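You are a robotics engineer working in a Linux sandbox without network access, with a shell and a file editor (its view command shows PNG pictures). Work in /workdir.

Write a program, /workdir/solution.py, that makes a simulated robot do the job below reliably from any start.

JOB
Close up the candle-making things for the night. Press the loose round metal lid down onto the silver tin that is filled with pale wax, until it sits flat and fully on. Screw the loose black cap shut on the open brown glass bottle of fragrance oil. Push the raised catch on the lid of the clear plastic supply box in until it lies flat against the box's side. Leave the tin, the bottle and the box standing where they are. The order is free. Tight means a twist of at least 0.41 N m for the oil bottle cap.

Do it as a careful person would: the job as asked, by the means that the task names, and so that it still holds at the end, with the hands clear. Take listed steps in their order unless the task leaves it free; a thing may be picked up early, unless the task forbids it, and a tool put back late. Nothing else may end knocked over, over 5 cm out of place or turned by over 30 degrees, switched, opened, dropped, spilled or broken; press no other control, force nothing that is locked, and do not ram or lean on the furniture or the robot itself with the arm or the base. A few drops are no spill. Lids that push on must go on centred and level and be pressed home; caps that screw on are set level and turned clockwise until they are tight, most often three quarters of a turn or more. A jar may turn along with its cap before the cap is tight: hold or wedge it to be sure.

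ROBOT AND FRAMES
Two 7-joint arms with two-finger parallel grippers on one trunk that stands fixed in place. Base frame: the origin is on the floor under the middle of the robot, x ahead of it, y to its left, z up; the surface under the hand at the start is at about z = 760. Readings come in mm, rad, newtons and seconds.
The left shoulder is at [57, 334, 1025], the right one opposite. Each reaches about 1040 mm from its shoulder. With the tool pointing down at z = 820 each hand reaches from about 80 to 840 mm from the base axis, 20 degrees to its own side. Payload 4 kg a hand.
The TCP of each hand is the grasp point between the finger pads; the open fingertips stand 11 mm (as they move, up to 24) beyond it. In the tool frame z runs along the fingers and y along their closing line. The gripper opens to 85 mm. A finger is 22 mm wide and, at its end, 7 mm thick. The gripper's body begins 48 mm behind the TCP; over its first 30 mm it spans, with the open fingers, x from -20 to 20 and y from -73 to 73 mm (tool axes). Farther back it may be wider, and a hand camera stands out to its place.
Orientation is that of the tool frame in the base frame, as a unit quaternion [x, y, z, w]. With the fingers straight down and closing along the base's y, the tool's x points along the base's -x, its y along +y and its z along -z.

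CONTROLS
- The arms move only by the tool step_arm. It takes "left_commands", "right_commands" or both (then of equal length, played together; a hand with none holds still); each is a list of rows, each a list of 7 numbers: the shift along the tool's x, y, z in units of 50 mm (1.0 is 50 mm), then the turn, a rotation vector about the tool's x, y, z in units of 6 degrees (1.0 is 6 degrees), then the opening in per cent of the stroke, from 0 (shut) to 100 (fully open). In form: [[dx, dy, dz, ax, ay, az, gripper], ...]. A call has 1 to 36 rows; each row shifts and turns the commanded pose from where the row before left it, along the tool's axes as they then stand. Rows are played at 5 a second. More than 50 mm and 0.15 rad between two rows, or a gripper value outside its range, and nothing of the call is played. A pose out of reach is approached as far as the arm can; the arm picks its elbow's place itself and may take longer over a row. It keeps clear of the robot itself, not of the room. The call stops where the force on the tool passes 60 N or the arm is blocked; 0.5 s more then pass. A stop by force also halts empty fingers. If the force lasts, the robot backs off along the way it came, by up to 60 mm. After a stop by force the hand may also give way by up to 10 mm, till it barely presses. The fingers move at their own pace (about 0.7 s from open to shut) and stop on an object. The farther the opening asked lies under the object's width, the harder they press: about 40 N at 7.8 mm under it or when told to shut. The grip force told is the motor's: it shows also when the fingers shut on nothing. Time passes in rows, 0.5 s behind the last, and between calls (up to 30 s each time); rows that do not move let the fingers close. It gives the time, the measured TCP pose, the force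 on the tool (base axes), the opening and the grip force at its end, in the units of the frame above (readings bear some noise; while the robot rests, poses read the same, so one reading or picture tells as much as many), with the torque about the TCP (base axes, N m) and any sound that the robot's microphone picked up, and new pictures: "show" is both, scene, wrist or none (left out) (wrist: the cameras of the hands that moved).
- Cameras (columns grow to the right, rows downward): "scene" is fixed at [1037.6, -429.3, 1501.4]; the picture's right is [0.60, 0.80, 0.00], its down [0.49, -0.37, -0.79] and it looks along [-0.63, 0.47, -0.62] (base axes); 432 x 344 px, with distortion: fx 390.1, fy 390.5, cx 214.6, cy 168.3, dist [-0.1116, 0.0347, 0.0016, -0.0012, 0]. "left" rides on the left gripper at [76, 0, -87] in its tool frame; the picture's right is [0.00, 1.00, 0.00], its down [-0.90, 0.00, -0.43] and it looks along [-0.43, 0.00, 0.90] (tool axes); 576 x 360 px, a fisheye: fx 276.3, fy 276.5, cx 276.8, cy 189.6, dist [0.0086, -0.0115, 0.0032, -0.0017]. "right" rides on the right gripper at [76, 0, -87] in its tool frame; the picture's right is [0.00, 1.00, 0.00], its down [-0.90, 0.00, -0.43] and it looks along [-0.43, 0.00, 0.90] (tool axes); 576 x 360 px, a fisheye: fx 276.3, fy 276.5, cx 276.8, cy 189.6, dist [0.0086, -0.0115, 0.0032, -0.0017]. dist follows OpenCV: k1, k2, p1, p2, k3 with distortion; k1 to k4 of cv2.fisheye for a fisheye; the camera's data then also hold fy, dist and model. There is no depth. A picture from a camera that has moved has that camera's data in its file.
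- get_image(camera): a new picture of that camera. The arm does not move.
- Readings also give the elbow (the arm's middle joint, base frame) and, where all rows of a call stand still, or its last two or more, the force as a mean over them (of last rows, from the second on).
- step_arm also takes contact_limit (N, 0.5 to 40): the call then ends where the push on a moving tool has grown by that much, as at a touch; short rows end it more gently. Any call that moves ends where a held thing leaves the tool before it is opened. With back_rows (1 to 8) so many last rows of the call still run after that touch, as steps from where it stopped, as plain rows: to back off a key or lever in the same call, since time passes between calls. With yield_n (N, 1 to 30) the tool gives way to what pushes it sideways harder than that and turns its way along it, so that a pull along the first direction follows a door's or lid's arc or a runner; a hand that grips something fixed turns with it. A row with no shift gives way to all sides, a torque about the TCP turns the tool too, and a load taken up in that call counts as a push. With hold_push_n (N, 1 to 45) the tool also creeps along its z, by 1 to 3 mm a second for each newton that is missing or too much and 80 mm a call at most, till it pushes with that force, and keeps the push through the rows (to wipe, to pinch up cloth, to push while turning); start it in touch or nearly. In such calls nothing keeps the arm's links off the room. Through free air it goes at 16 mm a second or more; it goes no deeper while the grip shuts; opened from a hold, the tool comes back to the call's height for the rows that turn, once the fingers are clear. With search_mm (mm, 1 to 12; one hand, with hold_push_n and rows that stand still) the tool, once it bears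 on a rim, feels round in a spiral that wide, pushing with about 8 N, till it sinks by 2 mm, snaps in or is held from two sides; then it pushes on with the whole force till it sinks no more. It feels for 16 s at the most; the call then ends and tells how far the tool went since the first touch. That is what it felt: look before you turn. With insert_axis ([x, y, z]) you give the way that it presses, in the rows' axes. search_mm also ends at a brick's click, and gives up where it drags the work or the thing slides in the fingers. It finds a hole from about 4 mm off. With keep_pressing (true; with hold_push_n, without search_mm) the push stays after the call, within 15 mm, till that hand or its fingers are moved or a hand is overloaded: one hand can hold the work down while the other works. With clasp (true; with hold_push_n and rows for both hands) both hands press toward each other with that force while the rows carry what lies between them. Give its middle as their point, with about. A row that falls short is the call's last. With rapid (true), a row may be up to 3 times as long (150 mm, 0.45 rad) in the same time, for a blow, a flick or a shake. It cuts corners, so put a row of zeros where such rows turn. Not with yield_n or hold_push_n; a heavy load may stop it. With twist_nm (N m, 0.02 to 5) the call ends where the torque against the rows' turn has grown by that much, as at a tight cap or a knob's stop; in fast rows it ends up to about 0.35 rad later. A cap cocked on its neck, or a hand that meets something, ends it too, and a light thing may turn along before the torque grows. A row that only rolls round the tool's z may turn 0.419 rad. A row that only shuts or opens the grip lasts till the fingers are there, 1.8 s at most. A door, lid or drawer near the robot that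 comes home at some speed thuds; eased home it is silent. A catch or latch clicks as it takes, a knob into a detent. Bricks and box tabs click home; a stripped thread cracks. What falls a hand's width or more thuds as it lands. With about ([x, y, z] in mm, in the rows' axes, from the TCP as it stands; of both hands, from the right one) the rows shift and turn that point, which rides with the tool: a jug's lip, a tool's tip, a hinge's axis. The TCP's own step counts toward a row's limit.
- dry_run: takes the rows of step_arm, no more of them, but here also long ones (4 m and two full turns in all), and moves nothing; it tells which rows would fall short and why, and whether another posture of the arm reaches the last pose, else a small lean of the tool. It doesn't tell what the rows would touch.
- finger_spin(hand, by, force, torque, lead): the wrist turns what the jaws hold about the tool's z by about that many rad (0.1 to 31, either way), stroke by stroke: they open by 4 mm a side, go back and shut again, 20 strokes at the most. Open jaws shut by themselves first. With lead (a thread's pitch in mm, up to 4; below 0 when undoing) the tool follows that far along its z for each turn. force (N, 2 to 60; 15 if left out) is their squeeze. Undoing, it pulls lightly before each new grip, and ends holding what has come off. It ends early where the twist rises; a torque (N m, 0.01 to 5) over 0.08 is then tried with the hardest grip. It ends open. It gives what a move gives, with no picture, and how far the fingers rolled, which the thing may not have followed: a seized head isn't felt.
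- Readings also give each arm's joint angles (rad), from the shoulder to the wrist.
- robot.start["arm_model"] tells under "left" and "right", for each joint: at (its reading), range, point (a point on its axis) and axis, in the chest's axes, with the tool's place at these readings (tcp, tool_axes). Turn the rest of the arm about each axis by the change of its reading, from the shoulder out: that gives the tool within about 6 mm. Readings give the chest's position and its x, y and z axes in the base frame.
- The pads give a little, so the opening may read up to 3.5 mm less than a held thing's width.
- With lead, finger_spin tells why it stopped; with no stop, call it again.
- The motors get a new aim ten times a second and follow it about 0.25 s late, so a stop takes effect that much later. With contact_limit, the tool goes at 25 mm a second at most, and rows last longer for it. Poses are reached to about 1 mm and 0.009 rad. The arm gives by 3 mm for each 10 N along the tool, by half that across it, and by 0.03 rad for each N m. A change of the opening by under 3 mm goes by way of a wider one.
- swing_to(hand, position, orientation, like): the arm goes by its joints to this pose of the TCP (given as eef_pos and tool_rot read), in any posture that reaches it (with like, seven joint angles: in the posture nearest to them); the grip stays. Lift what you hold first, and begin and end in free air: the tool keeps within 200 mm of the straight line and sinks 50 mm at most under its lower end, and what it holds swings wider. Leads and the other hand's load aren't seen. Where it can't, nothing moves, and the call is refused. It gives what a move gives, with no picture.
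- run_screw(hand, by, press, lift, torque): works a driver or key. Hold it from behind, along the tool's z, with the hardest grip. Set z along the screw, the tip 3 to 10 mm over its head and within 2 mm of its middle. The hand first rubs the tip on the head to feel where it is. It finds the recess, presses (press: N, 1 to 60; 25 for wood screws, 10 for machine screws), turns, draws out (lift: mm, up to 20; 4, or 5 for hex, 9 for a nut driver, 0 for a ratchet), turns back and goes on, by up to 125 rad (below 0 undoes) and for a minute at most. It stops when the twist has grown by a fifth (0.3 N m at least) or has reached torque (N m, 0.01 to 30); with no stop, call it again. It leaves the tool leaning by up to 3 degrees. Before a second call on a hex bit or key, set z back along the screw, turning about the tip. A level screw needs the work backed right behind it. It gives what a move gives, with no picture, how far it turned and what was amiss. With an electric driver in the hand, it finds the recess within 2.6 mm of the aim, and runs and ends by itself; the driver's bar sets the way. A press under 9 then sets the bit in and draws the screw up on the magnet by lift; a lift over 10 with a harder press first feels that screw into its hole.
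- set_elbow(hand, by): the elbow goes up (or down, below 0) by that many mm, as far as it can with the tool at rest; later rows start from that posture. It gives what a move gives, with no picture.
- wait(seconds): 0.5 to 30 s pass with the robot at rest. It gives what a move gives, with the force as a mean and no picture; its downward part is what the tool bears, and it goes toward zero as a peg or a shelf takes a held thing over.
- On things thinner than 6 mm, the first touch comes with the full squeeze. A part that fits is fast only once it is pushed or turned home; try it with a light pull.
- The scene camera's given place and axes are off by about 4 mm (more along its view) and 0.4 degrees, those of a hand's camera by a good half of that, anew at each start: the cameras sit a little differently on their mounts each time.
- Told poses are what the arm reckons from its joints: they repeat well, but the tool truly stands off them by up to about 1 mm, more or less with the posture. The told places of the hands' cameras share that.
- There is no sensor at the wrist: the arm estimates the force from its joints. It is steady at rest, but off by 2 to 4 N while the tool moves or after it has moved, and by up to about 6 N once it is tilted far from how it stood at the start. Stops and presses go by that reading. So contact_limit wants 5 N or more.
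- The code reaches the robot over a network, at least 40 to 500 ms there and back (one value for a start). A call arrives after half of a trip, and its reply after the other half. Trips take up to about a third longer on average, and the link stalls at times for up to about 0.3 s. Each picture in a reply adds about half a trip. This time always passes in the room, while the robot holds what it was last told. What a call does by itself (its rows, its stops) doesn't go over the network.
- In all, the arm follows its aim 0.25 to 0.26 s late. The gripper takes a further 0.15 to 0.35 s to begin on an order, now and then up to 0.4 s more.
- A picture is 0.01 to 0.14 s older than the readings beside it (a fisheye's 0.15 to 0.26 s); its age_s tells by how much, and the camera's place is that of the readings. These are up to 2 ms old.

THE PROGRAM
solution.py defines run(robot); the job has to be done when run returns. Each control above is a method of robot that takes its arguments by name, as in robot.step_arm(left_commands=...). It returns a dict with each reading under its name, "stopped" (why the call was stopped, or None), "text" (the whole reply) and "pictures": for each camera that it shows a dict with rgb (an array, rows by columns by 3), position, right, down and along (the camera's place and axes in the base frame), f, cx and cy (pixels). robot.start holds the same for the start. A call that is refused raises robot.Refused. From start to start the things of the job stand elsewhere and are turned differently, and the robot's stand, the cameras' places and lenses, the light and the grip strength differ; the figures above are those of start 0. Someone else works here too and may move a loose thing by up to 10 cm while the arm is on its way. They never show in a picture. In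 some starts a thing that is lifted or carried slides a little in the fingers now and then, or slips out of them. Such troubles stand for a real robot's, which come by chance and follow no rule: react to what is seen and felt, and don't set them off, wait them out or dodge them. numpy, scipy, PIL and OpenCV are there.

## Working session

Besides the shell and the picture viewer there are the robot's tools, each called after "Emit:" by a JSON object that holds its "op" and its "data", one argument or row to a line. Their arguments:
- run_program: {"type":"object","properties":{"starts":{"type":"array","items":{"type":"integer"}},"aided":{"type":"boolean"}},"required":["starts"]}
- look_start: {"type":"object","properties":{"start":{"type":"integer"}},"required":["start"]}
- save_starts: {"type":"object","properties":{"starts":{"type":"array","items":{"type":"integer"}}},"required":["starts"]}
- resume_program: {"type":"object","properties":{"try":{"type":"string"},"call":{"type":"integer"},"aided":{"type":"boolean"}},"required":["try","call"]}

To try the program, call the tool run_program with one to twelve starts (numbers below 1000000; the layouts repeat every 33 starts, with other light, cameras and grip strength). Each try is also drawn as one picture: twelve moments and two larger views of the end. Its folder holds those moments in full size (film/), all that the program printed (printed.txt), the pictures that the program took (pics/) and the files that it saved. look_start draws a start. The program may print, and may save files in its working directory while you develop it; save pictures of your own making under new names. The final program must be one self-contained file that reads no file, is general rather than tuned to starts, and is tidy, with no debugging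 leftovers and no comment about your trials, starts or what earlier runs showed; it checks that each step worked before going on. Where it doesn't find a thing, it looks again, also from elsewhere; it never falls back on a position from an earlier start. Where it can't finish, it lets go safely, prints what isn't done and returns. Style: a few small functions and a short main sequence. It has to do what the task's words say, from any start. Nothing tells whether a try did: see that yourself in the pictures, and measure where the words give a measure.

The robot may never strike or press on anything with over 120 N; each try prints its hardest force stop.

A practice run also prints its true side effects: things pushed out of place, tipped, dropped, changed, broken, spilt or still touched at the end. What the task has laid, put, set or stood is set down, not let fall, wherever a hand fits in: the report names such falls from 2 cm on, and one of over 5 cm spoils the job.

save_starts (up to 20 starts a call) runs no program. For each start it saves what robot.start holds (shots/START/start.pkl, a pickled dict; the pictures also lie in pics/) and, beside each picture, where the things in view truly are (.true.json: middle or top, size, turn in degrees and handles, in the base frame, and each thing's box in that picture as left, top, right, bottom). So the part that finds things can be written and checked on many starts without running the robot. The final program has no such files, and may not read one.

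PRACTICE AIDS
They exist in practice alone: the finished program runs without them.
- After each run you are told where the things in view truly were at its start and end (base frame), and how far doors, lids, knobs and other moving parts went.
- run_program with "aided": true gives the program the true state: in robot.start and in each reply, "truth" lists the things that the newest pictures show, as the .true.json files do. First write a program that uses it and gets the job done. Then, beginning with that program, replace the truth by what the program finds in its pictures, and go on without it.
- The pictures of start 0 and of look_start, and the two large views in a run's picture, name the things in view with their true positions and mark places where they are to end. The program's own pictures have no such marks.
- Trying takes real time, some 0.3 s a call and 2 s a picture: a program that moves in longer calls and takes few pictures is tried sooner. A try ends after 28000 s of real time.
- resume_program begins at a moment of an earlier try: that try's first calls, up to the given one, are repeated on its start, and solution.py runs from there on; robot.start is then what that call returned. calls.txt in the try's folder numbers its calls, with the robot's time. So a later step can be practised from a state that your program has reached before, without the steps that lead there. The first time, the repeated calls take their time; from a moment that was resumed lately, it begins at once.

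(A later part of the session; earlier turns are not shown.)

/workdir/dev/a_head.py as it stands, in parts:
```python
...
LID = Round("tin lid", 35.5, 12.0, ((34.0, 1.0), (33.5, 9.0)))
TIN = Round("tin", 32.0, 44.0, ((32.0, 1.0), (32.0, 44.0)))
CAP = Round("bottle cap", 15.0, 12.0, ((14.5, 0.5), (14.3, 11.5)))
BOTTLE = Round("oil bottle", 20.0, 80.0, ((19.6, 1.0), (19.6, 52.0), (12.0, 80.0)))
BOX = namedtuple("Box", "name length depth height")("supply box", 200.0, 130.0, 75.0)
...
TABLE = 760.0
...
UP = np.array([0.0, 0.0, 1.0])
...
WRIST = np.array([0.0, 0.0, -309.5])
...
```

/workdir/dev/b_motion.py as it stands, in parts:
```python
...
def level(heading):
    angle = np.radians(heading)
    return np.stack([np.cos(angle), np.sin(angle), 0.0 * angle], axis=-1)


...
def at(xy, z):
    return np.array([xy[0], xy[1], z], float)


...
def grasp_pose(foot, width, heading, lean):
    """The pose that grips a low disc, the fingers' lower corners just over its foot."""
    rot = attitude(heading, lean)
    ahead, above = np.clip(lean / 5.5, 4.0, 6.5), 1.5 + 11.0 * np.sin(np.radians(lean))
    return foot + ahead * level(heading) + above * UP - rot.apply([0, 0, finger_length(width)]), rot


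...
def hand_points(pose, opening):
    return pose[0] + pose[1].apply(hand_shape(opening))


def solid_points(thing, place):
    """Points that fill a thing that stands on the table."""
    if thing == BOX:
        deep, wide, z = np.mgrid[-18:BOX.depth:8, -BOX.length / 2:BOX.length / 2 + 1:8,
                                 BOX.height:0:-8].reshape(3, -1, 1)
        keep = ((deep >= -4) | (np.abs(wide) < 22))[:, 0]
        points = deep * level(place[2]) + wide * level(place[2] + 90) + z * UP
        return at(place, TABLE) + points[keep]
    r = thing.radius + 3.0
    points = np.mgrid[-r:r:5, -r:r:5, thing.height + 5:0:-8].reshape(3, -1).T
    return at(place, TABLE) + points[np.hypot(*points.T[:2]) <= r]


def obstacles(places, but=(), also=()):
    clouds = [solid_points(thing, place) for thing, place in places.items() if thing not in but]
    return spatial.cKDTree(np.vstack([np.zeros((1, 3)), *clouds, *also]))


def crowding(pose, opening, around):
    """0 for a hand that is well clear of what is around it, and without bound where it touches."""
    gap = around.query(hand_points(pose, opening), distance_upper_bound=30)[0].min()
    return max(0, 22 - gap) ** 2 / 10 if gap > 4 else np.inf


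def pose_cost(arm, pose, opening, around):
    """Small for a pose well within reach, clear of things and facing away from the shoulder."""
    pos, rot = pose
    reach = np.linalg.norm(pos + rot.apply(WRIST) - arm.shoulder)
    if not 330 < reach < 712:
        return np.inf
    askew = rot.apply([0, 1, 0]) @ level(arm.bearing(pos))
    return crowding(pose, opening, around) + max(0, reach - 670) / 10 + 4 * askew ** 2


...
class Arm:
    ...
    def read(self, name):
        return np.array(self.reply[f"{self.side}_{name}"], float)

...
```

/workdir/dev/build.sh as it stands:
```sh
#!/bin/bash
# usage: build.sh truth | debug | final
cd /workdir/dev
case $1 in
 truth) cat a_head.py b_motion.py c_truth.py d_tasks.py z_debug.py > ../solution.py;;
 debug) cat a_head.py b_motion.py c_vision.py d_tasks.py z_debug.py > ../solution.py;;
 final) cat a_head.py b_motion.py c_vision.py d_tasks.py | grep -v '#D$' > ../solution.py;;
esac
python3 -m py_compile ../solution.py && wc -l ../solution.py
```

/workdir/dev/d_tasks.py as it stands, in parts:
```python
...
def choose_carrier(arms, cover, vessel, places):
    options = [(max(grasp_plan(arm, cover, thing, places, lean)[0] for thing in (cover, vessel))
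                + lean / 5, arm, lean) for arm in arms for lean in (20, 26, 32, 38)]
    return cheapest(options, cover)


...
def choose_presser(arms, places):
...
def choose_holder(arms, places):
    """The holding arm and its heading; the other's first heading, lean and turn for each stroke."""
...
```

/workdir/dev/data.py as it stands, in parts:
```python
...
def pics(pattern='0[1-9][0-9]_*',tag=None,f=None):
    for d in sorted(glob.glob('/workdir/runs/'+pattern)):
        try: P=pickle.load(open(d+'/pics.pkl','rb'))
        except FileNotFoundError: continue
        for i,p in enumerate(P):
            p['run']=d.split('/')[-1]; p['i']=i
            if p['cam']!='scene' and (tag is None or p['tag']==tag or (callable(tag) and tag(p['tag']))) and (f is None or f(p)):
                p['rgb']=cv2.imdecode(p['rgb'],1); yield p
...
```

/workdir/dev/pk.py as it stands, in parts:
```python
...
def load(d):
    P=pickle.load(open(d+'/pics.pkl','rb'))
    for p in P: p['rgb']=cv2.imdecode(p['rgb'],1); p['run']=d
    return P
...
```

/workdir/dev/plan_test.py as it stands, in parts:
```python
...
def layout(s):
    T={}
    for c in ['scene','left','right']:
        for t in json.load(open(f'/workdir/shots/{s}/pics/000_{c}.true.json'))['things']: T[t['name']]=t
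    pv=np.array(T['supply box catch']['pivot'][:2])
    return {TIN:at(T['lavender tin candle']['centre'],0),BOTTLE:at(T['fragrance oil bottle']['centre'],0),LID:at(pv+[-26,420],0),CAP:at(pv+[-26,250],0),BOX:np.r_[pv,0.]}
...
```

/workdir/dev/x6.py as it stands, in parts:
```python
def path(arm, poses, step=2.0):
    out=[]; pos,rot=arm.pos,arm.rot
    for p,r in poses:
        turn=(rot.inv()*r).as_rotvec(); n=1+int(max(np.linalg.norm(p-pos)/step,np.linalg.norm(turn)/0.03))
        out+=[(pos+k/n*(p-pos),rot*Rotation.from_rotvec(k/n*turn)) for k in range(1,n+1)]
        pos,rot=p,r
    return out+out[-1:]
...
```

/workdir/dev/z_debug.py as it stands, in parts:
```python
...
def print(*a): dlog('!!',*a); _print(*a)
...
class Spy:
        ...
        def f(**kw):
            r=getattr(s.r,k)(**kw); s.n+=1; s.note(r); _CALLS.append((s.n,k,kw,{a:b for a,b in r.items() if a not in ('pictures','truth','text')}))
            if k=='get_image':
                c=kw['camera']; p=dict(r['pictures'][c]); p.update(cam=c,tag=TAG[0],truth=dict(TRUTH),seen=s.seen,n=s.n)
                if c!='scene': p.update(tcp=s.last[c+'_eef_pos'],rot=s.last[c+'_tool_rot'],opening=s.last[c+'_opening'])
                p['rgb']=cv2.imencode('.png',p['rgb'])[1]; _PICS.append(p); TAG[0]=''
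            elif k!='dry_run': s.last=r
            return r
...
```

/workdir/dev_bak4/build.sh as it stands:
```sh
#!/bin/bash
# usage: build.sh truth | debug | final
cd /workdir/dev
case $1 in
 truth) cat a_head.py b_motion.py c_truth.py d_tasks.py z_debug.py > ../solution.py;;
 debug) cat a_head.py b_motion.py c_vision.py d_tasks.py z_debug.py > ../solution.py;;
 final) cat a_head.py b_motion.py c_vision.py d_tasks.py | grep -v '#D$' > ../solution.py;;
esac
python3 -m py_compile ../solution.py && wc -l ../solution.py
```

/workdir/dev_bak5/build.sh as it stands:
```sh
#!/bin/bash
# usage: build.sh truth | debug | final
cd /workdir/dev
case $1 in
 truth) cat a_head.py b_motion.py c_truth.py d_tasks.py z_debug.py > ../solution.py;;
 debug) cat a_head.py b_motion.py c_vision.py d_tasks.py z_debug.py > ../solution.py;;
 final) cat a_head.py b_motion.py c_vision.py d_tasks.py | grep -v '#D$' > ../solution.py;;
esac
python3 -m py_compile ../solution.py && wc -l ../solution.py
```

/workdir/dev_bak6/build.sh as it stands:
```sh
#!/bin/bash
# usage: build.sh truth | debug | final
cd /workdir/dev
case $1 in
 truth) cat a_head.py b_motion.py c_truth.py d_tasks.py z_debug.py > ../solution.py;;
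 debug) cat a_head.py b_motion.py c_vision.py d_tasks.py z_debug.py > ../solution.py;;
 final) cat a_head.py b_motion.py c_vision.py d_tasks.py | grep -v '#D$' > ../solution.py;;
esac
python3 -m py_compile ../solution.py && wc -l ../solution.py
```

```bash
cd /workdir/dev; cat c_vision.py; cat z_debug.py; cat sm.sh; ls /workdir; ls /workdir/tries 2>/dev/null | tail -20
```

```text
# ---------------------------------------------------------------- outlines in a picture

def pixels(picture, points):
    """The columns and rows at which a fisheye picture shows a table of points."""
    axes = np.array([picture["right"], picture["down"], picture["along"]])
    x, y, z = np.moveaxis((points - picture["position"]) @ axes.T, -1, 0)
    off_axis = np.hypot(x, y) + 1e-9
    angle = np.arctan2(off_axis, z)
    scale = angle * np.polyval([*picture["dist"][::-1], 1.0], angle ** 2) / off_axis
    return np.float32([picture["cx"] + picture["f"] * scale * x,
                       picture["cy"] + picture["fy"] * scale * y])


def brightness(picture, points):
    grey = np.log(picture["rgb"].mean(axis=-1, dtype=np.float32) + 10)
    return cv2.remap(grey, *pixels(picture, points), cv2.INTER_CUBIC, borderMode=cv2.BORDER_REPLICATE)


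def usual_brightness(picture):
    grey = np.log(picture["rgb"].mean(axis=-1) + 10)
    return np.median(grey[grey > 4.3])


def straight_edges(edges):
    """Points along edges (start, end, normal) and their mirror images in y, and their normals."""
    points, normals = [], []
    for start, end, normal in edges:
        along = np.linspace(start, end, 1 + int(np.linalg.norm(np.subtract(end, start))))
        for mirror in ([1, 1, 1], [1, -1, 1]):
            points.append(along * mirror)
            normals.append(np.tile(np.multiply(normal, mirror), (len(along), 1)))
    return np.vstack(points), np.vstack(normals)


def turned(vectors, headings):
    """The vectors turned about the vertical, once for each heading."""
    forward, left = level(headings)[..., None, :], level(headings + 90.0)[..., None, :]
    return vectors[:, :1] * forward + vectors[:, 1:2] * left + vectors[:, 2:] * UP


def silhouette(picture, thing, foot, headings):
    """Points, from its foot, on a round thing's outline in a picture, and their outward normals."""
    normals, (radii, heights) = level(headings), np.array(thing.rings).T
    offset = foot - picture["position"]
    widest = ((radii + (normals @ offset)[:, None]) / (-offset[2] - heights)).argmax(axis=1)
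    return radii[widest, None] * normals + heights[widest, None] * UP, normals


def step_fit(picture, points, normals, contrast=0.5):
    """From -1 to 1, how clearly the picture grows paler along the normals."""
    step = brightness(picture, points + 0.8 * normals) - brightness(picture, points - 0.8 * normals)
    return np.tanh(step / contrast).mean(axis=-1)


def metal_fit(picture, points, normals):
    """How clearly smooth metal, paler or darker, meets the woven cloth along an outline."""
    inner, outer = (brightness(picture, points + gap * normals) for gap in (-0.8, 0.8))
    inner_grain, outer_grain = (np.minimum(np.abs(side[:, 2:] - side[:, :-2]), 0.15)
                                for side in (inner, outer))
    step = np.minimum(np.abs(ndimage.uniform_filter1d(outer - inner, 15)), 0.25)
    return 4 * (outer_grain - inner_grain).mean(axis=-1) + 2 * step.mean(axis=-1)


def search(score, guess, span):
    """The three numbers, within a span of the guess, that score best, and their score."""
    for step in (1.0, 0.35, 0.12):
        axes = [step * np.arange(-round(half / step), round(half / step) + 1) for half in span]
        tries = guess + np.stack(np.meshgrid(*axes), axis=-1).reshape(-1, 3)
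        scores = score(tries)
        guess, span = tries[scores.argmax()], np.minimum(span, step)
    return guess, scores.max()


def camera_error(picture, pos, rot):
    """How far a hand's camera sits off its told place, by the pads of the open fingers."""
    points, normals = (rot.apply(part) for part in straight_edges(PAD_EDGES))
    return search(lambda errors: step_fit(picture, pos + points - rot.apply(errors)[:, None], normals),
                  np.zeros(3), (6, 6, 7))[0]


def fit_round(picture, thing, foot, span, headings=np.arange(360.0)):
    """Where, within a span of the guess, a round thing's foot is; None if it is not there."""
    points, normals = silhouette(picture, thing, foot, headings)

    def score(feet):
        if thing in (CAP, BOTTLE):
            return step_fit(picture, feet[:, None] + points, normals)
        nearer = feet[:, 2] - foot[2]    # rings of glare inside the outline look like a farther one
        return metal_fit(picture, feet[:, None] + points, normals) + 0.012 * nearer

    found, fit = search(score, foot, span)
    SEEN(thing, foot, found, fit, span, len(headings))  #D
    luck = (360 / len(headings)) ** 0.3    # a part of an outline fits more easily by chance
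    return found if fit > luck * LEAST_FIT[thing] else None


def leaning_side(picture, place):
    """The heading from the tin to a lid that leans on it and hides the cloth's weave; else None."""
    normals = level(np.arange(360.0))
    rings = brightness(picture, at(place, TABLE + TIN.height) + np.arange(39, 46)[:, None, None] * normals)
    grain = np.minimum(np.abs(rings - np.roll(rings, 2, axis=1)), 0.15).mean(axis=0)
    grain = ndimage.uniform_filter1d(grain, 50, mode="wrap")
    smooth = np.maximum(0, 0.8 - grain / np.median(grain))
    dlog('   leaning', smooth.max().round(2), heading_of(smooth @ normals).round())  #D
    return heading_of(smooth @ normals) if smooth.max() > 0.3 else None


def fit_box(picture, place):
    """The exact place of the box, from close above its catch."""
    points, normals = straight_edges(BOX_EDGES)

    def score(places):
        hinges = places * [1, 1, 0] + (TABLE + HINGE_HEIGHT) * UP
        return step_fit(picture, hinges[:, None] + turned(points, places[:, 2]),
                        turned(normals, places[:, 2]), contrast=0.12)

    found, fit = search(score, place, (10, 16, 5))
    SEEN(BOX, place, found, fit)  #D
    if fit < LEAST_FIT[BOX]:
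        raise Trouble("the box is not where it seemed to be")
    return found


def catch_stands_out(picture, place):
    """Whether the pale tab shows in front of the hinge, against the cloth on either side of it."""
    patch = np.mgrid[-11:-7:0.5, -4:4:0.5, 0:1].reshape(3, -1).T
    patches = np.array([turned(patch + [0, y, 0], place[2]) for y in (-26, -11, 11, 26)])
    shades = brightness(picture, at(place, TABLE + HINGE_HEIGHT) + patches).mean(axis=1)
    dlog('   tab', round(shades[1:3].mean() - shades[::3].mean(), 2))  #D
    return shades[1:3].mean() - shades[::3].mean() > 0.2


def held_foot(picture, cover, expected, heading):
    """Where the foot of the cover between the fingers is: it may have slid down in them."""
    arcs = heading + np.r_[-70:71, 110:251]
    foot = fit_round(picture, cover, expected - 3 * UP, (6, 5, 8), arcs)
    if foot is None:
        raise Trouble(f"the {cover.name} does not sit in the fingers as it should")
    if cover == CAP and foot[2] > expected[2] - 3:    # it looks too small to tell a lesser slide
        sight = foot - picture["position"]
        foot += sight * (expected[2] - foot[2]) / sight[2]
    return foot


def cap_on_edge(picture, place):
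    """The place of the cap, facing along its axis, if from above it shows as a dark bar; else None."""
    patch = np.moveaxis(np.mgrid[-28:28:0.5, -28:28:0.5, 0:1][..., 0], 0, -1)
    points = at(place, TABLE + CAP.radius) + patch
    dark = brightness(picture, points) < usual_brightness(picture) - 0.7
    bar = points[ndimage.binary_opening(dark, iterations=3)][:, :2]
    if len(bar) < 500:
        return None
    spreads, axes = np.linalg.eigh(np.cov(bar.T))
    width, length = np.sqrt(12 * spreads)
    dlog('   bar', round(width, 1), round(length, 1), bar.mean(axis=0).round(), np.degrees(np.arctan2(axes[1, 0], axes[0, 0])).round())  #D
    if not 1.4 * width < length < 2.6 * CAP.radius:
        return None
    return at(bar.mean(axis=0), heading_of(axes[:, 0]))


def bottle_ahead(picture, place, heading):
    """Whether the dark cap and neck show at their place, seen from the side."""
    columns = [np.linspace((-8, y, 62), (-8, y, 82), 20) for y in (-7, 7)]
    points = at(place, TABLE) + np.array([turned(column, heading) for column in columns])
    dlog('   ahead', (np.percentile(brightness(picture, points), 75, axis=1) - usual_brightness(picture)).round(2))  #D
    return np.percentile(brightness(picture, points), 75, axis=1).max() < usual_brightness(picture) - 0.4


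# ---------------------------------------------------------------- finding things on the table

def plan_view(picture, height):
    """The picture as a map of the level at that height: 0 for the cloth, and its slopes."""
    view = brightness(picture, MAP + (TABLE + height) * UP)
    slopes = [ndimage.gaussian_filter(view, 0.8, order=order) for order in ((1, 0), (0, 1))]
    slope = slopes[0] + 1j * slopes[1]
    return view - usual_brightness(picture), slope / np.hypot(np.abs(slope), 0.03)


def mean_over(field, points, weights=1.0):
    """For each cell of a map, the weighted mean of the field at these offsets from it."""
    cells = np.round(points[:, :2] / CELL).astype(int)
    half = np.abs(cells).max()
    kernel = np.zeros((2 * half + 1, 2 * half + 1), np.complex64)
    np.add.at(kernel, tuple((half - cells).T), weights)
    return signal.fftconvolve(field, kernel, "same").real / len(points)


def circles(radii):
    return np.vstack([radius * level(np.arange(0.0, 360.0, 3.0)) for radius in radii])


def roundness(slope, radii):
    """A map of how well the edges, light or dark, run round circles of these radii."""
    points = circles(radii)
    return mean_over(slope ** 2, points, np.exp(-2j * np.arctan2(points[:, 1], points[:, 0])))


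def dark_spots(picture, height, radius):
    dark = np.clip((-plan_view(picture, height)[0] - 0.4) / 0.5, 0, 1)
    return (mean_over(dark, circles(radius * np.arange(0.3, 0.85, 0.1)))
            - mean_over(dark, circles(radius * np.arange(1.3, 1.75, 0.1))))


def evidence(picture, thing):
    """Maps of how much each spot looks like the thing; for the box, one for each heading."""
    if thing == CAP:
        return [dark_spots(picture, CAP.height - 3, CAP.radius)]
    if thing == BOTTLE:
        return [dark_spots(picture, BOTTLE.height - 20, BOTTLE.radius)]
    if thing == LID:
        return [roundness(plan_view(picture, LID.height)[1], (31.0, 34.0))]
    if thing == TIN:
        view, slope = plan_view(picture, TIN.height)
        paleness = np.clip(mean_over(view, circles(range(6, 22, 3))), -0.6, 0.2)
        return [roundness(slope, (31.5,)) * (1 + 1.5 * paleness)]
    slope = plan_view(picture, HINGE_HEIGHT)[1]
    points, normals = (turned(part, BOX_HEADINGS) for part in straight_edges(BOX_EDGES))
    return [mean_over(slope, p, n[:, 0] - 1j * n[:, 1]) for p, n in zip(points, normals)]


def in_view(picture, height):
    """A map of what lies well inside the picture and is not behind the fingers."""
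    columns, rows = pixels(picture, MAP + (TABLE + height) * UP)
    aside, down = np.abs(columns - picture["cx"]), rows - picture["cy"]
    return (rows > 10) & (np.hypot(aside, down) < 260) & (down < np.where(aside < 75, 130, 25))


def consensus(pictures, thing):
    """The evidence of all the pictures that show each spot; few pictures count for less."""
    seen = np.array([[in_view(picture, thing.height)] for picture in pictures])
    maps = ndimage.maximum_filter([evidence(picture, thing) for picture in pictures], (1, 1, 3, 3))
    return (maps * seen).sum(axis=0) / np.maximum(seen.sum(axis=0), 2.5)


def locate(pictures):
    """The places of the things that can be made out, each outside of those found before it."""
    places = {}
    for thing, least in LEAST_EVIDENCE.items():
        gaps = obstacles(places).query(MAP + (TABLE + 6) * UP, distance_upper_bound=11)[0]
        scores = consensus(pictures, thing) * (gaps > 10) * IN_REACH
        turn, row, column = np.unravel_index(scores.argmax(), scores.shape)
        FOUND(thing, MAP[row, column], scores)  #D
        if scores.max() > least:
            places[thing] = at(MAP[row, column], BOX_HEADINGS[turn] if thing == BOX else 0.0)
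    return places


def survey(first, *wanted):
    """Look over the table with both hands, and from further places if something is missing."""
    pictures = []
    for spots in LOOKOUTS:
        for arm in (first, first.partner):
            for spot in spots:
                arm.move(*arm.lookout(*spot), step=45.0, within=5.0)
                TAG[0] = 'survey'  #D
                pictures.append(arm.look())
        places = locate(pictures)
        if {TIN, BOTTLE, BOX, *wanted} <= set(places):
            break
    return places


import pickle as _pk
TRUTH={}; TAG=['']; _PICS=[]; _CALLS=[]; _SPY=[None]
_LOG=[]; _print=print
def dlog(*a): _LOG.append(' '.join(str(x) for x in a))
def print(*a): dlog('!!',*a); _print(*a)
def _brief(names=('tin lid','lavender tin candle','oil bottle cap','fragrance oil bottle','supply box catch'),only=None):
    out=[]
    for n in names:
        t=TRUTH.get(n)
        if t and (only is None or n in only): out.append(f"{n.split()[-1]} {[int(v) for v in t.get('pivot',t['centre'])]}"+(f" a{t['now']}" if 'now' in t else f" y{t['yaw']:.0f} t{t['tilt']}"))
    return '; '.join(out)
class Spy:
    def __init__(s,r): s.r=r; s.start=r.start; s.Refused=r.Refused; s.last=r.start; s.aided='truth' in r.start; s.note(r.start); s.n=0
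    def note(s,r):
        s.seen=[t['name'] for t in r.get('truth') or []]
        for t in r.get('truth') or []: TRUTH[t['name']]=t
        for l in r['text'].split('\n'):
            if not l.startswith(('stops so far','taken','time:','left_','right_','chest','left joints','right joints','truth','pictures')) and 'changed by as much' not in l and l.strip(): dlog(f"   >> [{getattr(s,'n',0)}]",l[:220])
    def __getattr__(s,k):
        def f(**kw):
            r=getattr(s.r,k)(**kw); s.n+=1; s.note(r); _CALLS.append((s.n,k,kw,{a:b for a,b in r.items() if a not in ('pictures','truth','text')}))
            if k=='get_image':
                c=kw['camera']; p=dict(r['pictures'][c]); p.update(cam=c,tag=TAG[0],truth=dict(TRUTH),seen=s.seen,n=s.n)
                if c!='scene': p.update(tcp=s.last[c+'_eef_pos'],rot=s.last[c+'_tool_rot'],opening=s.last[c+'_opening'])
                p['rgb']=cv2.imencode('.png',p['rgb'])[1]; _PICS.append(p); TAG[0]=''
            elif k!='dry_run': s.last=r
            return r
        return f
def LOG(msg,arm=None,ref=None,quiet=False):
    spy=_SPY[0]; t=''
    if spy.aided and not quiet and arm is not None: TAG[0]='log'; arm.look(); t=_brief(only=spy.seen)
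    dlog(f'[{spy.n}]',msg,'' if ref is None else np.round(arm.pos-ref,1),t)
NAMES={LID:'tin lid',TIN:'lavender tin candle',CAP:'oil bottle cap',BOTTLE:'fragrance oil bottle',BOX:'supply box catch'}
def _true(thing):
    t=TRUTH.get(NAMES[thing])
    if t is None: return np.full(3,np.nan)
    if thing==BOX: return np.array([*t['pivot'][:2],np.degrees(np.arctan2(t['axis'][1],t['axis'][0]))-90])
    return np.array(t['centre'])-thing.height/2*UP
def SEEN(thing,guess,found,fit,span=None,n=0):
    dlog(f'   [{_SPY[0].n}] fit',thing.name,n,f'{fit:.2f}','moved',(found-guess).round(1),'err',(found-_true(thing)).round(1))
def FOUND(thing,xy,scores):
    m=scores.max(0); far=m[np.linalg.norm(MAP-xy,axis=-1)>40].max()
    t=f"{thing.name.split()[-1]} {m.max():.2f}/{far:.2f} e{np.linalg.norm((xy-_true(thing))[:2]):.0f}" if TRUTH else f"{thing.name.split()[-1]} {m.max():.2f}/{far:.2f} {xy[:2].round()}"
    if thing==TIN: dlog('survey')
    _LOG[-1]+=' | '+t
_run=run
def run(robot):
    _SPY[0]=Spy(robot)
    try: _run(_SPY[0])
    finally:
        if _SPY[0].aided:
            for c in ('scene',): TAG[0]='end'; _SPY[0].get_image(camera=c)
            dlog('END',_brief(),'t',_SPY[0].last['time'])
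        open('log.txt','w').write('\n'.join(_LOG)+'\n')
        _pk.dump(_CALLS,open('calls.pkl','wb'))
        _pk.dump(_PICS,open('pics.pkl','wb'))

#!/bin/bash
# sm.sh RUN: short summary
for d in $(ls -d runs/$1_start* | sort -t t -k3 -n); do echo "== ${d##*start} $(grep END $d/log.txt | sed -E 's/ y-?[0-9]+//g; s/END //')"; grep -E "!!|came along|\] rim|^slid|tilt -6|turn over|held thing" $d/log.txt | sed -E 's/; (cap|bottle|catch) \[.*//' | cut -c1-150; done
__pycache__
dev
dev_bak1
dev_bak2
dev_bak3
dev_bak4
dev_bak5
dev_bak6
pics
runs
shots
solution.py
start0
```

```bash
cd /workdir; cp -r dev dev_bak7; bash dev/build.sh debug; cat > dev/mc.py <<'EOF'
exec(open('/workdir/dev/plan_test.py').read().split("if __name__")[0])
import sys
def moved(s,rng,gap=8):
    P=layout(s)
    for _ in range(1000):
        d=rng.uniform(50,100)*level(rng.uniform(0,360)); p=P[TIN]+d
        ok=all(np.linalg.norm((p-P[t])[:2])>TIN.radius+t.radius+gap for t in (LID,CAP,BOTTLE))
        bx=solid_points(BOX,P[BOX]); ok&=np.hypot(*(bx[:,:2]-p[:2]).T).min()>TIN.radius+gap
        if ok: P[TIN]=p; return P
def trial(P):
    out=[]
    def t(name,f):
        try: f()
        except Trouble: out.append(name)
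    t('lid',lambda: choose_carrier(arms,LID,TIN,P))
    Q={k:v for k,v in P.items() if k!=LID}
    t('press',lambda: choose_presser(arms,Q))
    t('cap',lambda: choose_carrier(arms,CAP,BOTTLE,Q))
    R={k:v for k,v in Q.items() if k!=CAP}
    t('hold',lambda: choose_holder(arms,R))
    return out
if __name__=='__main__':
    rng=np.random.default_rng(int(sys.argv[1])); n=0; bad=0
    for s in range(33):
        for k in range(int(sys.argv[2])):
            P=moved(s,rng,15); o=trial(P); n+=1
            if o:
                bad+=1; print(s,o,'tin',P[TIN][:2].round(),'bottle',P[BOTTLE][:2].round(),{t.name[-3:]:round(np.linalg.norm((P[TIN]-P[t])[:2])) for t in (BOTTLE,LID,CAP)},'box',round(np.hypot(*(solid_points(BOX,P[BOX])[:,:2]-P[TIN][:2]).T).min()),flush=True)
    print(bad,'/',n)
EOF
cd dev; python3 - <<'EOF'
exec(open('/workdir/dev/plan_test.py').read().split("if __name__")[0])
for s in range(33):
    P=layout(s); print(s,{t.name[-3:]:P[t][:2].round().astype(int).tolist() for t in P},round(np.linalg.norm((P[TIN]-P[BOTTLE])[:2])))
EOF
(time python3 mc.py 1 4) > /tmp/mc1.txt 2>&1 & (time python3 mc.py 2 4) > /tmp/mc2.txt 2>&1; wait; cat /tmp/mc1.txt /tmp/mc2.txt
```

```text
1242 ../solution.py
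0 {'tin': [673, 145], 'tle': [741, -8], 'lid': [580, 200], 'cap': [580, 30], 'box': [606, -220]} 167
1 {'tin': [782, 227], 'tle': [737, 42], 'lid': [680, 200], 'cap': [680, 30], 'box': [706, -220]} 190
2 {'tin': [748, 189], 'tle': [710, 97], 'lid': [630, 200], 'cap': [630, 30], 'box': [656, -220]} 100
3 {'tin': [712, 35], 'tle': [588, -75], 'lid': [580, 200], 'cap': [580, 30], 'box': [606, -220]} 166
4 {'tin': [738, 269], 'tle': [744, -38], 'lid': [630, 200], 'cap': [630, 30], 'box': [656, -220]} 307
5 {'tin': [795, 51], 'tle': [603, -76], 'lid': [630, 200], 'cap': [630, 30], 'box': [656, -220]} 230
6 {'tin': [715, 51], 'tle': [635, -55], 'lid': [580, 150], 'cap': [580, -20], 'box': [606, -270]} 133
7 {'tin': [783, 149], 'tle': [782, 15], 'lid': [680, 200], 'cap': [680, 30], 'box': [706, -220]} 134
8 {'tin': [727, 262], 'tle': [599, -60], 'lid': [630, 200], 'cap': [630, 30], 'box': [656, -220]} 347
9 {'tin': [795, 134], 'tle': [731, -13], 'lid': [680, 250], 'cap': [680, 80], 'box': [706, -170]} 160
10 {'tin': [828, 285], 'tle': [819, 156], 'lid': [680, 200], 'cap': [680, 30], 'box': [706, -220]} 129
11 {'tin': [765, 158], 'tle': [718, -91], 'lid': [680, 150], 'cap': [680, -20], 'box': [706, -270]} 253
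12 {'tin': [728, 180], 'tle': [621, -7], 'lid': [580, 250], 'cap': [580, 80], 'box': [606, -170]} 215
13 {'tin': [721, 278], 'tle': [640, 91], 'lid': [630, 200], 'cap': [630, 30], 'box': [656, -220]} 204
14 {'tin': [582, 300], 'tle': [795, 12], 'lid': [630, 200], 'cap': [630, 30], 'box': [656, -220]} 358
15 {'tin': [724, 134], 'tle': [693, 45], 'lid': [630, 150], 'cap': [630, -20], 'box': [656, -270]} 94
16 {'tin': [688, 236], 'tle': [834, -122], 'lid': [680, 150], 'cap': [680, -20], 'box': [706, -270]} 387
17 {'tin': [776, 194], 'tle': [722, 57], 'lid': [630, 200], 'cap': [630, 30], 'box': [656, -220]} 147
18 {'tin': [619, 248], 'tle': [607, 74], 'lid': [630, 150], 'cap': [630, -20], 'box': [656, -270]} 174
19 {'tin': [790, 66], 'tle': [760, -89], 'lid': [680, 150], 'cap': [680, -20], 'box': [706, -270]} 158
20 {'tin': [716, 150], 'tle': [627, -65], 'lid': [680, 250], 'cap': [680, 80], 'box': [706, -170]} 233
21 {'tin': [715, 297], 'tle': [758, 95], 'lid': [630, 200], 'cap': [630, 30], 'box': [656, -220]} 207
22 {'tin': [765, 165], 'tle': [573, -85], 'lid': [630, 250], 'cap': [630, 80], 'box': [656, -170]} 315
23 {'tin': [719, 301], 'tle': [735, 138], 'lid': [630, 250], 'cap': [630, 80], 'box': [656, -170]} 164
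24 {'tin': [773, 334], 'tle': [682, 25], 'lid': [630, 250], 'cap': [630, 80], 'box': [656, -170]} 322
25 {'tin': [730, 218], 'tle': [601, 117], 'lid': [630, 200], 'cap': [630, 30], 'box': [656, -220]} 164
26 {'tin': [776, 337], 'tle': [692, -21], 'lid': [630, 250], 'cap': [630, 80], 'box': [656, -170]} 368
27 {'tin': [774, 306], 'tle': [745, 56], 'lid': [630, 200], 'cap': [630, 30], 'box': [656, -220]} 252
28 {'tin': [716, 232], 'tle': [591, 40], 'lid': [630, 150], 'cap': [630, -20], 'box': [656, -270]} 229
29 {'tin': [831, 289], 'tle': [680, 20], 'lid': [680, 250], 'cap': [680, 80], 'box': [706, -170]} 308
30 {'tin': [821, 356], 'tle': [610, -28], 'lid': [680, 250], 'cap': [680, 80], 'box': [706, -170]} 438
31 {'tin': [779, 188], 'tle': [695, 38], 'lid': [680, 150], 'cap': [680, -20], 'box': [706, -270]} 172
32 {'tin': [659, 288], 'tle': [716, 181], 'lid': [580, 200], 'cap': [580, 30], 'box': [606, -220]} 121
Traceback (most recent call last):
  File "/workdir/dev/mc.py", line 28, in <module>
    bad+=1; print(s,o,'tin',P[TIN][:2].round(),'bottle',P[BOTTLE][:2].round(),{t.name[-3:]:round(np.linalg.norm((P[TIN]-P[t])[:2])) for t in (BOTTLE,LID,CAP)},'box',round(np.hypot(*(solid_points(BOX,P[BOX])[:,:2]-P[TIN][:2]).T).min()),flush=True)
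            ~~~~~^^^^^^^^^^^^^^^^^^^^^^^^^^^^^^^^^^^^^^^^^^^^^^^^^^^^^^^^^^^^^^^^^^^^^^^^^^^^^^^^^^^^^^^^^^^^^^^^^^^^^^^^^^^^^^^^^^^^^^^^^^^^^^^^^^^^^^^^^^^^^^^^^^^^^^^^^^^^^^^^^^^^^^^^^^^^^^^^^^^^^^^^^^^^^^^^^^^^^^^^^^^^^^^^^^^^^^^^^^^^^^^^^^^^^
TypeError: print() got an unexpected keyword argument 'flush'

real	0m5.398s
user	0m5.326s
sys	0m0.052s
Traceback (most recent call last):
  File "/workdir/dev/mc.py", line 28, in <module>
    bad+=1; print(s,o,'tin',P[TIN][:2].round(),'bottle',P[BOTTLE][:2].round(),{t.name[-3:]:round(np.linalg.norm((P[TIN]-P[t])[:2])) for t in (BOTTLE,LID,CAP)},'box',round(np.hypot(*(solid_points(BOX,P[BOX])[:,:2]-P[TIN][:2]).T).min()),flush=True)
            ~~~~~^^^^^^^^^^^^^^^^^^^^^^^^^^^^^^^^^^^^^^^^^^^^^^^^^^^^^^^^^^^^^^^^^^^^^^^^^^^^^^^^^^^^^^^^^^^^^^^^^^^^^^^^^^^^^^^^^^^^^^^^^^^^^^^^^^^^^^^^^^^^^^^^^^^^^^^^^^^^^^^^^^^^^^^^^^^^^^^^^^^^^^^^^^^^^^^^^^^^^^^^^^^^^^^^^^^^^^^^^^^^^^^^^^^^^
TypeError: print() got an unexpected keyword argument 'flush'

real	0m3.213s
user	0m3.143s
sys	0m0.036s
```

```bash
cd /workdir/dev; sed -i 's/bad+=1; print(/bad+=1; _print(/; s/^    print(bad/    _print(bad/' mc.py; export OMP_NUM_THREADS=1 OPENBLAS_NUM_THREADS=1; (time python3 mc.py 1 4) > /tmp/mc1.txt 2>&1 & (time python3 mc.py 2 4) > /tmp/mc2.txt 2>&1; wait; cat /tmp/mc1.txt /tmp/mc2.txt
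```

```text
0 ['hold'] tin [689.  80.] bottle [741.  -8.] {'tle': 103, 'lid': 162, 'cap': 120} box 200
5 ['lid'] tin [855. -20.] bottle [603. -76.] {'tle': 258, 'lid': 314, 'cap': 230} box 124
5 ['lid'] tin [859.  54.] bottle [603. -76.] {'tle': 287, 'lid': 271, 'cap': 230} box 190
15 ['lid'] tin [761.  81.] bottle [693.  45.] {'tle': 77, 'lid': 148, 'cap': 165} box 251
15 ['lid'] tin [757.  82.] bottle [693.  45.] {'tle': 74, 'lid': 144, 'cap': 163} box 252
29 ['lid'] tin [917. 321.] bottle [680.  20.] {'tle': 383, 'lid': 248, 'cap': 338} box 400
30 ['lid'] tin [920. 358.] bottle [610. -28.] {'tle': 495, 'lid': 263, 'cap': 367} box 437
7 / 132

real	1m56.356s
user	1m54.924s
sys	0m0.056s
0 ['hold'] tin [662.  66.] bottle [741.  -8.] {'tle': 108, 'lid': 157, 'cap': 90} box 186
5 ['lid'] tin [863.  40.] bottle [603. -76.] {'tle': 285, 'lid': 283, 'cap': 234} box 179
10 ['lid'] tin [921. 262.] bottle [819. 156.] {'tle': 147, 'lid': 249, 'cap': 335} box 393
30 ['lid'] tin [905. 310.] bottle [610. -28.] {'tle': 448, 'lid': 233, 'cap': 321} box 386
4 / 132

real	2m2.378s
user	2m1.770s
sys	0m0.076s
```

```bash
cd /workdir; cat > dev/mv.py <<'EOF'
import glob,pickle,numpy as np,re,os
seen=set()
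for d in sorted(glob.glob('/workdir/runs/*_start*')):
    f=d+'/pics.pkl'
    if not os.path.exists(f): continue
    s=int(d.split('start')[-1])
    try: P=pickle.load(open(f,'rb'))
    except Exception: continue
    for name in ('lavender tin candle','fragrance oil bottle'):
        last=None
        for p in P:
            t=p.get('truth',{}).get(name)
            if t is None or name not in p.get('seen',[name]): continue
            c=np.array(t['centre'])
            if last is not None and np.linalg.norm(c-last)>35:
                key=(s,name,tuple((c//8).astype(int)))
                if key not in seen: seen.add(key); print(os.path.basename(d),name[-6:],last.round(),'->',c.round(),round(np.linalg.norm(c-last)),p['tag'],p['n'])
            last=c
EOF
python3 dev/mv.py
```

```text
Traceback (most recent call last):
  File "/workdir/dev/mv.py", line 12, in <module>
    t=p.get('truth',{}).get(name)
      ^^^^^^^^^^^^^^^^^^^^^
AttributeError: 'list' object has no attribute 'get'
```

```bash
cd /workdir; sed -i "s/            t=p.get('truth',{}).get(name)/            if not isinstance(p.get('truth'),dict): continue\n            t=p['truth'].get(name)/; s/p\['tag'\],p\['n'\]/p.get('tag'),p.get('n')/" dev/mv.py; python3 dev/mv.py
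```

```text
014_start11 candle [765. 158. 782.] -> [767.  60. 782.] 98 log 18
014_start7 candle [782. 148. 782.] -> [709. 168. 841.] 96 inspect lavender tin candle held 29
014_start7 candle [709. 168. 841.] -> [685. 188. 782.] 67 survey 37
036_start16 candle [688. 236. 782.] -> [680. 325. 782.] 89 log 29
036_start16 candle [679. 325. 782.] -> [635. 321. 782.] 44 inspect lavender tin candle held 86
036_start4 candle [738. 269. 782.] -> [766. 194. 782.] 80 log 31
037_start17 candle [776. 194. 782.] -> [780. 243. 782.] 49 survey 32
037_start18 candle [619. 248. 782.] -> [687. 281. 782.] 76 survey 28
038_start120 candle [715. 297. 782.] -> [789. 290. 782.] 74 survey 31
038_start121 candle [765. 165. 782.] -> [842. 118. 782.] 90 survey 28
038_start124 candle [730. 218. 782.] -> [751. 135. 782.] 86 survey 28
038_start127 candle [716. 232. 782.] -> [754. 195. 782.] 53 survey 28
038_start128 candle [831. 289. 782.] -> [849. 344. 782.] 58 survey 30
048_start132 candle [673. 145. 782.] -> [732. 208. 782.] 86 near lavender tin candle 19
048_start140 candle [727. 262. 782.] -> [766. 171. 782.] 99 near lavender tin candle 19
048_start142 candle [828. 285. 782.] -> [743. 296. 782.] 86 near lavender tin candle 20
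050_start152 candle [720. 146. 783.] -> [702. 246. 782.] 102  291
050_start152 candle [703. 247. 782.] -> [658. 264. 782.] 48  344
054_start153 candle [715. 297. 782.] -> [727. 208. 782.] 90 near lavender tin candle 19
054_start154 candle [765. 165. 782.] -> [750. 117. 782.] 50 near lavender tin candle 19
056_start146 candle [582. 300. 782.] -> [643. 281. 782.] 64 inspect lavender tin candle held 16
056_start147 candle [724. 134. 782.] -> [758.  84. 782.] 60 near lavender tin candle 19
056_start158 candle [776. 337. 782.] -> [706. 315. 782.] 73 near lavender tin candle 19
```

```bash
cd /workdir/dev; cat > dbg1.py <<'EOF'
exec(open('/workdir/dev/plan_test.py').read().split("if __name__")[0])
P=layout(15); P[TIN]=np.array([758,84,0.])
around=obstacles(P,but=(LID,TIN))
for arm in arms:
  for lean in (14,20,26,32,38,44):
    row=[]
    for heading in range(-20,91,10):
        foot=at(P[TIN],TABLE); rim=foot+44*UP
        gr=[(rim + 10 * UP - 25 * level(heading), heading, lean),(rim - 8 * UP, heading + 15, lean - 12),(rim - 8 * UP, heading - 15, lean + 12)]
        ps=[grasp_pose(f,71,*a) for f,*a in gr]
        gaps=[around.query(hand_points(p,85.))[0].min() for p in ps]
        reach=max(np.linalg.norm(p[0]+p[1].apply(WRIST)-arm.shoulder) for p in ps)
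        row.append(f"{heading}:"+'/'.join(f'{g:.0f}' for g in gaps)+f' r{reach:.0f}')
    _print(arm.side[0],lean,' '.join(row))
EOF
python3 dbg1.py; python3 - <<'EOF'
import json
for t in json.load(open('/workdir/shots/15/pics/000_scene.true.json'))['things']: print(t['name'],t['centre'],t.get('size'))
EOF
```

```text
l 14 -20:1/26/1 r744 -10:2/33/2 r744 0:5/37/2 r745 10:10/40/5 r745 20:12/40/9 r746 30:14/38/13 r748 40:15/34/16 r749 50:11/29/16 r750 60:7/21/15 r751 70:2/13/11 r758 80:1/4/6 r775 90:1/2/2 r791
l 20 -20:2/21/1 r711 -10:1/27/1 r713 0:4/30/1 r717 10:6/34/3 r722 20:9/34/4 r728 30:10/32/7 r734 40:12/28/8 r741 50:8/23/8 r748 60:5/16/8 r755 70:2/8/7 r762 80:1/3/0 r784 90:1/2/1 r805
l 26 -20:2/15/1 r678 -10:1/20/2 r683 0:4/24/1 r690 10:4/28/2 r699 20:7/28/2 r709 30:7/26/2 r721 40:9/22/3 r734 50:5/17/2 r747 60:4/11/4 r759 70:1/4/3 r772 80:1/2/3 r793 90:1/1/1 r818
l 32 -20:2/9/1 r646 -10:1/14/1 r653 0:2/18/1 r664 10:2/22/1 r677 20:5/22/2 r693 30:5/20/2 r710 40:7/16/2 r728 50:3/11/3 r746 60:2/5/2 r765 70:2/1/2 r783 80:0/1/1 r802 90:1/1/1 r832
l 38 -20:2/5/1 r616 -10:1/9/1 r626 0:2/13/0 r639 10:2/16/0 r657 20:4/16/2 r677 30:4/15/1 r700 40:4/11/1 r723 50:3/6/1 r747 60:1/2/2 r771 70:1/1/0 r793 80:0/1/1 r814 90:1/2/1 r845
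l 44 -20:1/3/1 r587 -10:1/4/1 r599 0:1/7/1 r617 10:2/8/1 r639 20:2/8/1 r664 30:2/8/0 r692 40:2/7/1 r720 50:2/0/1 r749 60:0/1/1 r778 70:1/2/2 r804 80:1/1/1 r829 90:1/0/1 r858
r 14 -20:1/26/1 r816 -10:2/33/2 r815 0:5/37/2 r815 10:10/40/5 r815 20:12/40/9 r815 30:14/38/13 r815 40:15/34/16 r815 50:11/29/16 r816 60:7/21/15 r817 70:2/13/11 r818 80:1/4/6 r819 90:1/2/2 r820
r 20 -20:2/21/1 r789 -10:1/27/1 r785 0:4/30/1 r782 10:6/34/3 r781 20:9/34/4 r781 30:10/32/7 r782 40:12/28/8 r785 50:8/23/8 r788 60:5/16/8 r793 70:2/8/7 r799 80:1/3/0 r805 90:1/2/1 r812
r 26 -20:2/15/1 r762 -10:1/20/2 r755 0:4/24/1 r750 10:4/28/2 r747 20:7/28/2 r747 30:7/26/2 r750 40:9/22/3 r754 50:5/17/2 r761 60:4/11/4 r770 70:1/4/3 r780 80:1/2/3 r792 90:1/1/1 r804
r 32 -20:2/9/1 r753 -10:1/14/1 r726 0:2/18/1 r718 10:2/22/1 r714 20:5/22/2 r714 30:5/20/2 r717 40:7/16/2 r724 50:3/11/3 r735 60:2/5/2 r748 70:2/1/2 r763 80:0/1/1 r780 90:1/1/1 r798
r 38 -20:2/5/1 r750 -10:1/9/1 r709 0:2/13/0 r688 10:2/16/0 r683 20:4/16/2 r682 30:4/15/1 r687 40:4/11/1 r696 50:3/6/1 r710 60:1/2/2 r727 70:1/1/0 r747 80:0/1/1 r769 90:1/2/1 r793
r 44 -20:1/3/1 r749 -10:1/4/1 r704 0:1/7/1 r661 10:2/8/1 r653 20:2/8/1 r652 30:2/8/0 r658 40:2/7/1 r670 50:2/0/1 r687 60:0/1/1 r708 70:1/2/2 r733 80:1/1/1 r761 90:1/0/1 r789
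lavender tin candle [724.0, 134.0, 782.0] [64.0, 64.0, 44.0]
fragrance oil bottle [693.0, 45.0, 800.0] [40.0, 40.0, 80.0]
supply box catch [648.0, -270.0, 813.0] None
dye bottle cap [687.0, -267.0, 805.0] [19.0, 19.0, 25.0]
dye bottle [687.0, -250.0, 805.0] [20.0, 20.0, 47.0]
dye bottle [688.0, -322.0, 805.0] [20.0, 20.0, 47.0]
supply box lid [719.0, -270.0, 829.0] None
dye bottle cap [689.0, -339.0, 805.0] [19.0, 19.0, 25.0]
long tealight wick [688.0, -198.0, 810.0] [15.0, 15.0, 30.0]
dye bottle [677.0, -266.0, 774.0] [20.0, 20.0, 47.0]
dye bottle [679.0, -327.0, 774.0] [20.0, 20.0, 47.0]
dye bottle cap [684.0, -222.0, 774.0] [19.0, 19.0, 25.0]
dye bottle cap [680.0, -344.0, 774.0] [19.0, 19.0, 25.0]
long tealight wick [722.0, -310.0, 810.0] [15.0, 15.0, 30.0]
lift-out tray [720.0, -270.0, 804.0] [178.0, 108.0, 26.0]
dye bottle [729.0, -231.0, 805.0] [20.0, 20.0, 47.0]
```

```bash
cd /workdir/dev; python3 - <<'EOF'
import re
p='b_motion.py'; s=open(p).read()
old=s[s.index("    r = thing.radius + 3.0\n"):s.index("def obstacles")]
new='''    r, (radii, heights) = thing.radius + 3.0, np.array(thing.rings).T
    points = np.mgrid[-r:r:4, -r:r:4, thing.height + 3:0:-6].reshape(3, -1).T
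    inside = np.hypot(*points.T[:2]) <= np.interp(points[:, 2], heights, radii) + 3.5
    return at(place, TABLE) + points[inside]


'''
s=s.replace(old,new)
s=s.replace("if not 330 < reach < 712:","if not 330 < reach < 720:")
s=s.replace("return crowding(pose, opening, around) + max(0, reach - 670) / 10 + 4 * askew ** 2",
 "stretch = np.interp(reach, [670, 710, 720], [0, 4, 24])\n    return crowding(pose, opening, around) + stretch + 4 * askew ** 2")
open(p,'w').write(s)
p='d_tasks.py'; s=open(p).read()
s=s.replace("+ lean / 5, arm, lean) for arm in arms for lean in (20, 26, 32, 38)]","+ np.interp(lean, [20, 38, 50], [0, 3.6, 30]), arm, lean)\n               for arm in arms for lean in (20, 26, 32, 38, 44, 50)]")
open(p,'w').write(s)
EOF
bash build.sh debug; python3 dbg1.py | head -4;  export OMP_NUM_THREADS=1 OPENBLAS_NUM_THREADS=1; (time python3 mc.py 1 6) > /tmp/mc1.txt 2>&1 & (time python3 mc.py 2 6) > /tmp/mc2.txt 2>&1; wait; cat /tmp/mc1.txt /tmp/mc2.txt
```

```text
1245 ../solution.py
l 14 -20:2/33/2 r744 -10:6/39/1 r744 0:13/43/7 r745 10:17/46/12 r745 20:21/46/17 r746 30:21/45/19 r748 40:21/41/19 r749 50:18/35/18 r750 60:13/28/19 r751 70:7/20/18 r758 80:2/11/13 r775 90:1/2/8 r791
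l 20 -20:1/30/1 r711 -10:4/35/1 r713 0:9/39/3 r717 10:13/41/7 r722 20:18/41/11 r728 30:18/40/10 r734 40:19/36/10 r741 50:15/30/10 r748 60:11/23/11 r755 70:4/15/12 r762 80:1/8/9 r784 90:0/0/4 r805
l 26 -20:1/23/1 r678 -10:2/28/1 r683 0:7/33/1 r690 10:10/34/4 r699 20:15/34/6 r709 30:15/34/6 r721 40:16/30/6 r734 50:12/24/6 r747 60:8/18/6 r759 70:3/10/7 r772 80:1/4/4 r793 90:1/1/1 r818
l 32 -20:1/17/1 r646 -10:2/22/1 r653 0:4/27/1 r664 10:8/27/1 r677 20:13/27/2 r693 30:12/27/4 r710 40:14/24/4 r728 50:10/18/4 r746 60:6/12/4 r765 70:3/5/3 r783 80:1/2/2 r802 90:1/1/0 r832
0 ['hold'] tin [689.  80.] bottle [741.  -8.] {'tle': 103, 'lid': 162, 'cap': 120} box 200
25 ['lid'] tin [688. 274.] bottle [601. 117.] {'tle': 180, 'lid': 95, 'cap': 251} box 394
32 ['hold'] tin [659. 230.] bottle [716. 181.] {'tle': 75, 'lid': 84, 'cap': 215} box 350
3 / 198

real	4m20.228s
user	4m17.697s
sys	0m0.096s
0 ['hold'] tin [662.  66.] bottle [741.  -8.] {'tle': 108, 'lid': 157, 'cap': 90} box 186
19 ['hold'] tin [755. -18.] bottle [760. -89.] {'tle': 72, 'lid': 184, 'cap': 75} box 152
2 / 198

real	4m21.825s
user	4m19.928s
sys	0m0.100s
```

```bash
cd /workdir; bash dev/build.sh debug; echo 'close_box=lambda *a: None' >> solution.py; sed -n 15,40p runs/056_start147/calls.txt | cut -c1-120; cat dev/x15.py
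```

```text
1245 ../solution.py
15 37.1 s step_arm
16 37.2 s get_image
17 38.8 s step_arm
18 41.2 s step_arm
19 41.3 s get_image
20 43.6 s step_arm
21 45.0 s step_arm
22 45.1 s get_image
23 48.1 s step_arm
24 48.2 s get_image
25 49.9 s step_arm
26 50.0 s get_image
27 52.3 s step_arm
28 52.4 s get_image
29 55.0 s step_arm
30 55.1 s get_image
31 56.8 s step_arm
32 57.0 s get_image
33 59.3 s step_arm
34 59.4 s get_image
35 64.9 s step_arm
36 65.0 s get_image
37 66.7 s step_arm
38 66.8 s get_image
39 68.9 s step_arm
40 69.0 s get_image

DROPS=[(0,3,0,-9),(0,2,0,0),(-9,3,12,0),(-55,56,0,0),(8,3,0,6),(14,14,0,-8),(0,14,0,12)]
def _state():
    l,t=TRUTH['tin lid'],TRUTH[NAMES[TIN]]; c=np.array(l['centre']); off=c-t['centre']
    return f"off {np.hypot(*off[:2]):.0f} dir {np.degrees(np.arctan2(off[1],off[0])):.0f} z {c[2]} tilt {l['tilt']} tin {t['centre']} {t['tilt']}"
def _run(robot):
    arms = [Arm(robot, "left"), Arm(robot, "right")]
    for arm, partner in zip(arms, arms[::-1]):
        arm.partner = partner
        arm.swing(arm.lookout(*PARKED), UPRIGHT_POSTURE)
    places=survey(arms[0],LID)
    arm,lean=choose_carrier(arms,LID,TIN,places)
    for drop in DROPS:
      try:
        places[LID]=at(TRUTH['tin lid']['centre'],0); places[TIN]=at(TRUTH[NAMES[TIN]]['centre'],0)
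        if TRUTH['tin lid']['centre'][2]>770: dlog('RES stuck'); return
        if TRUTH['tin lid']['tilt']>150: turn_over(arm,LID,places,lean); arm.look(); places[LID]=at(TRUTH['tin lid']['centre'],0)
        pick_up(arm,LID,places,lean,arm.bearing(places[LID]))
        aim=line_up(arm,LID,TIN,places,lean)
        arm.move(*aim.pose(drop[0],max(14,drop[1]),0,drop[3])); arm.move(*aim.pose(*drop),step=5.0); arm.grip(85.0); arm.park(); arm.look()
        dlog('RES',drop,_state())
      except Trouble as e:
        print(e); clear_hands(arms); arm.look()
      for k in range(3):
        if TRUTH['tin lid']['centre'][2]<770: break
        try: close_tin(arms); dlog('RES closed')
        except Trouble as e: print(e)
        clear_hands(arms); arm.look(); dlog('RES     ->',_state())
```

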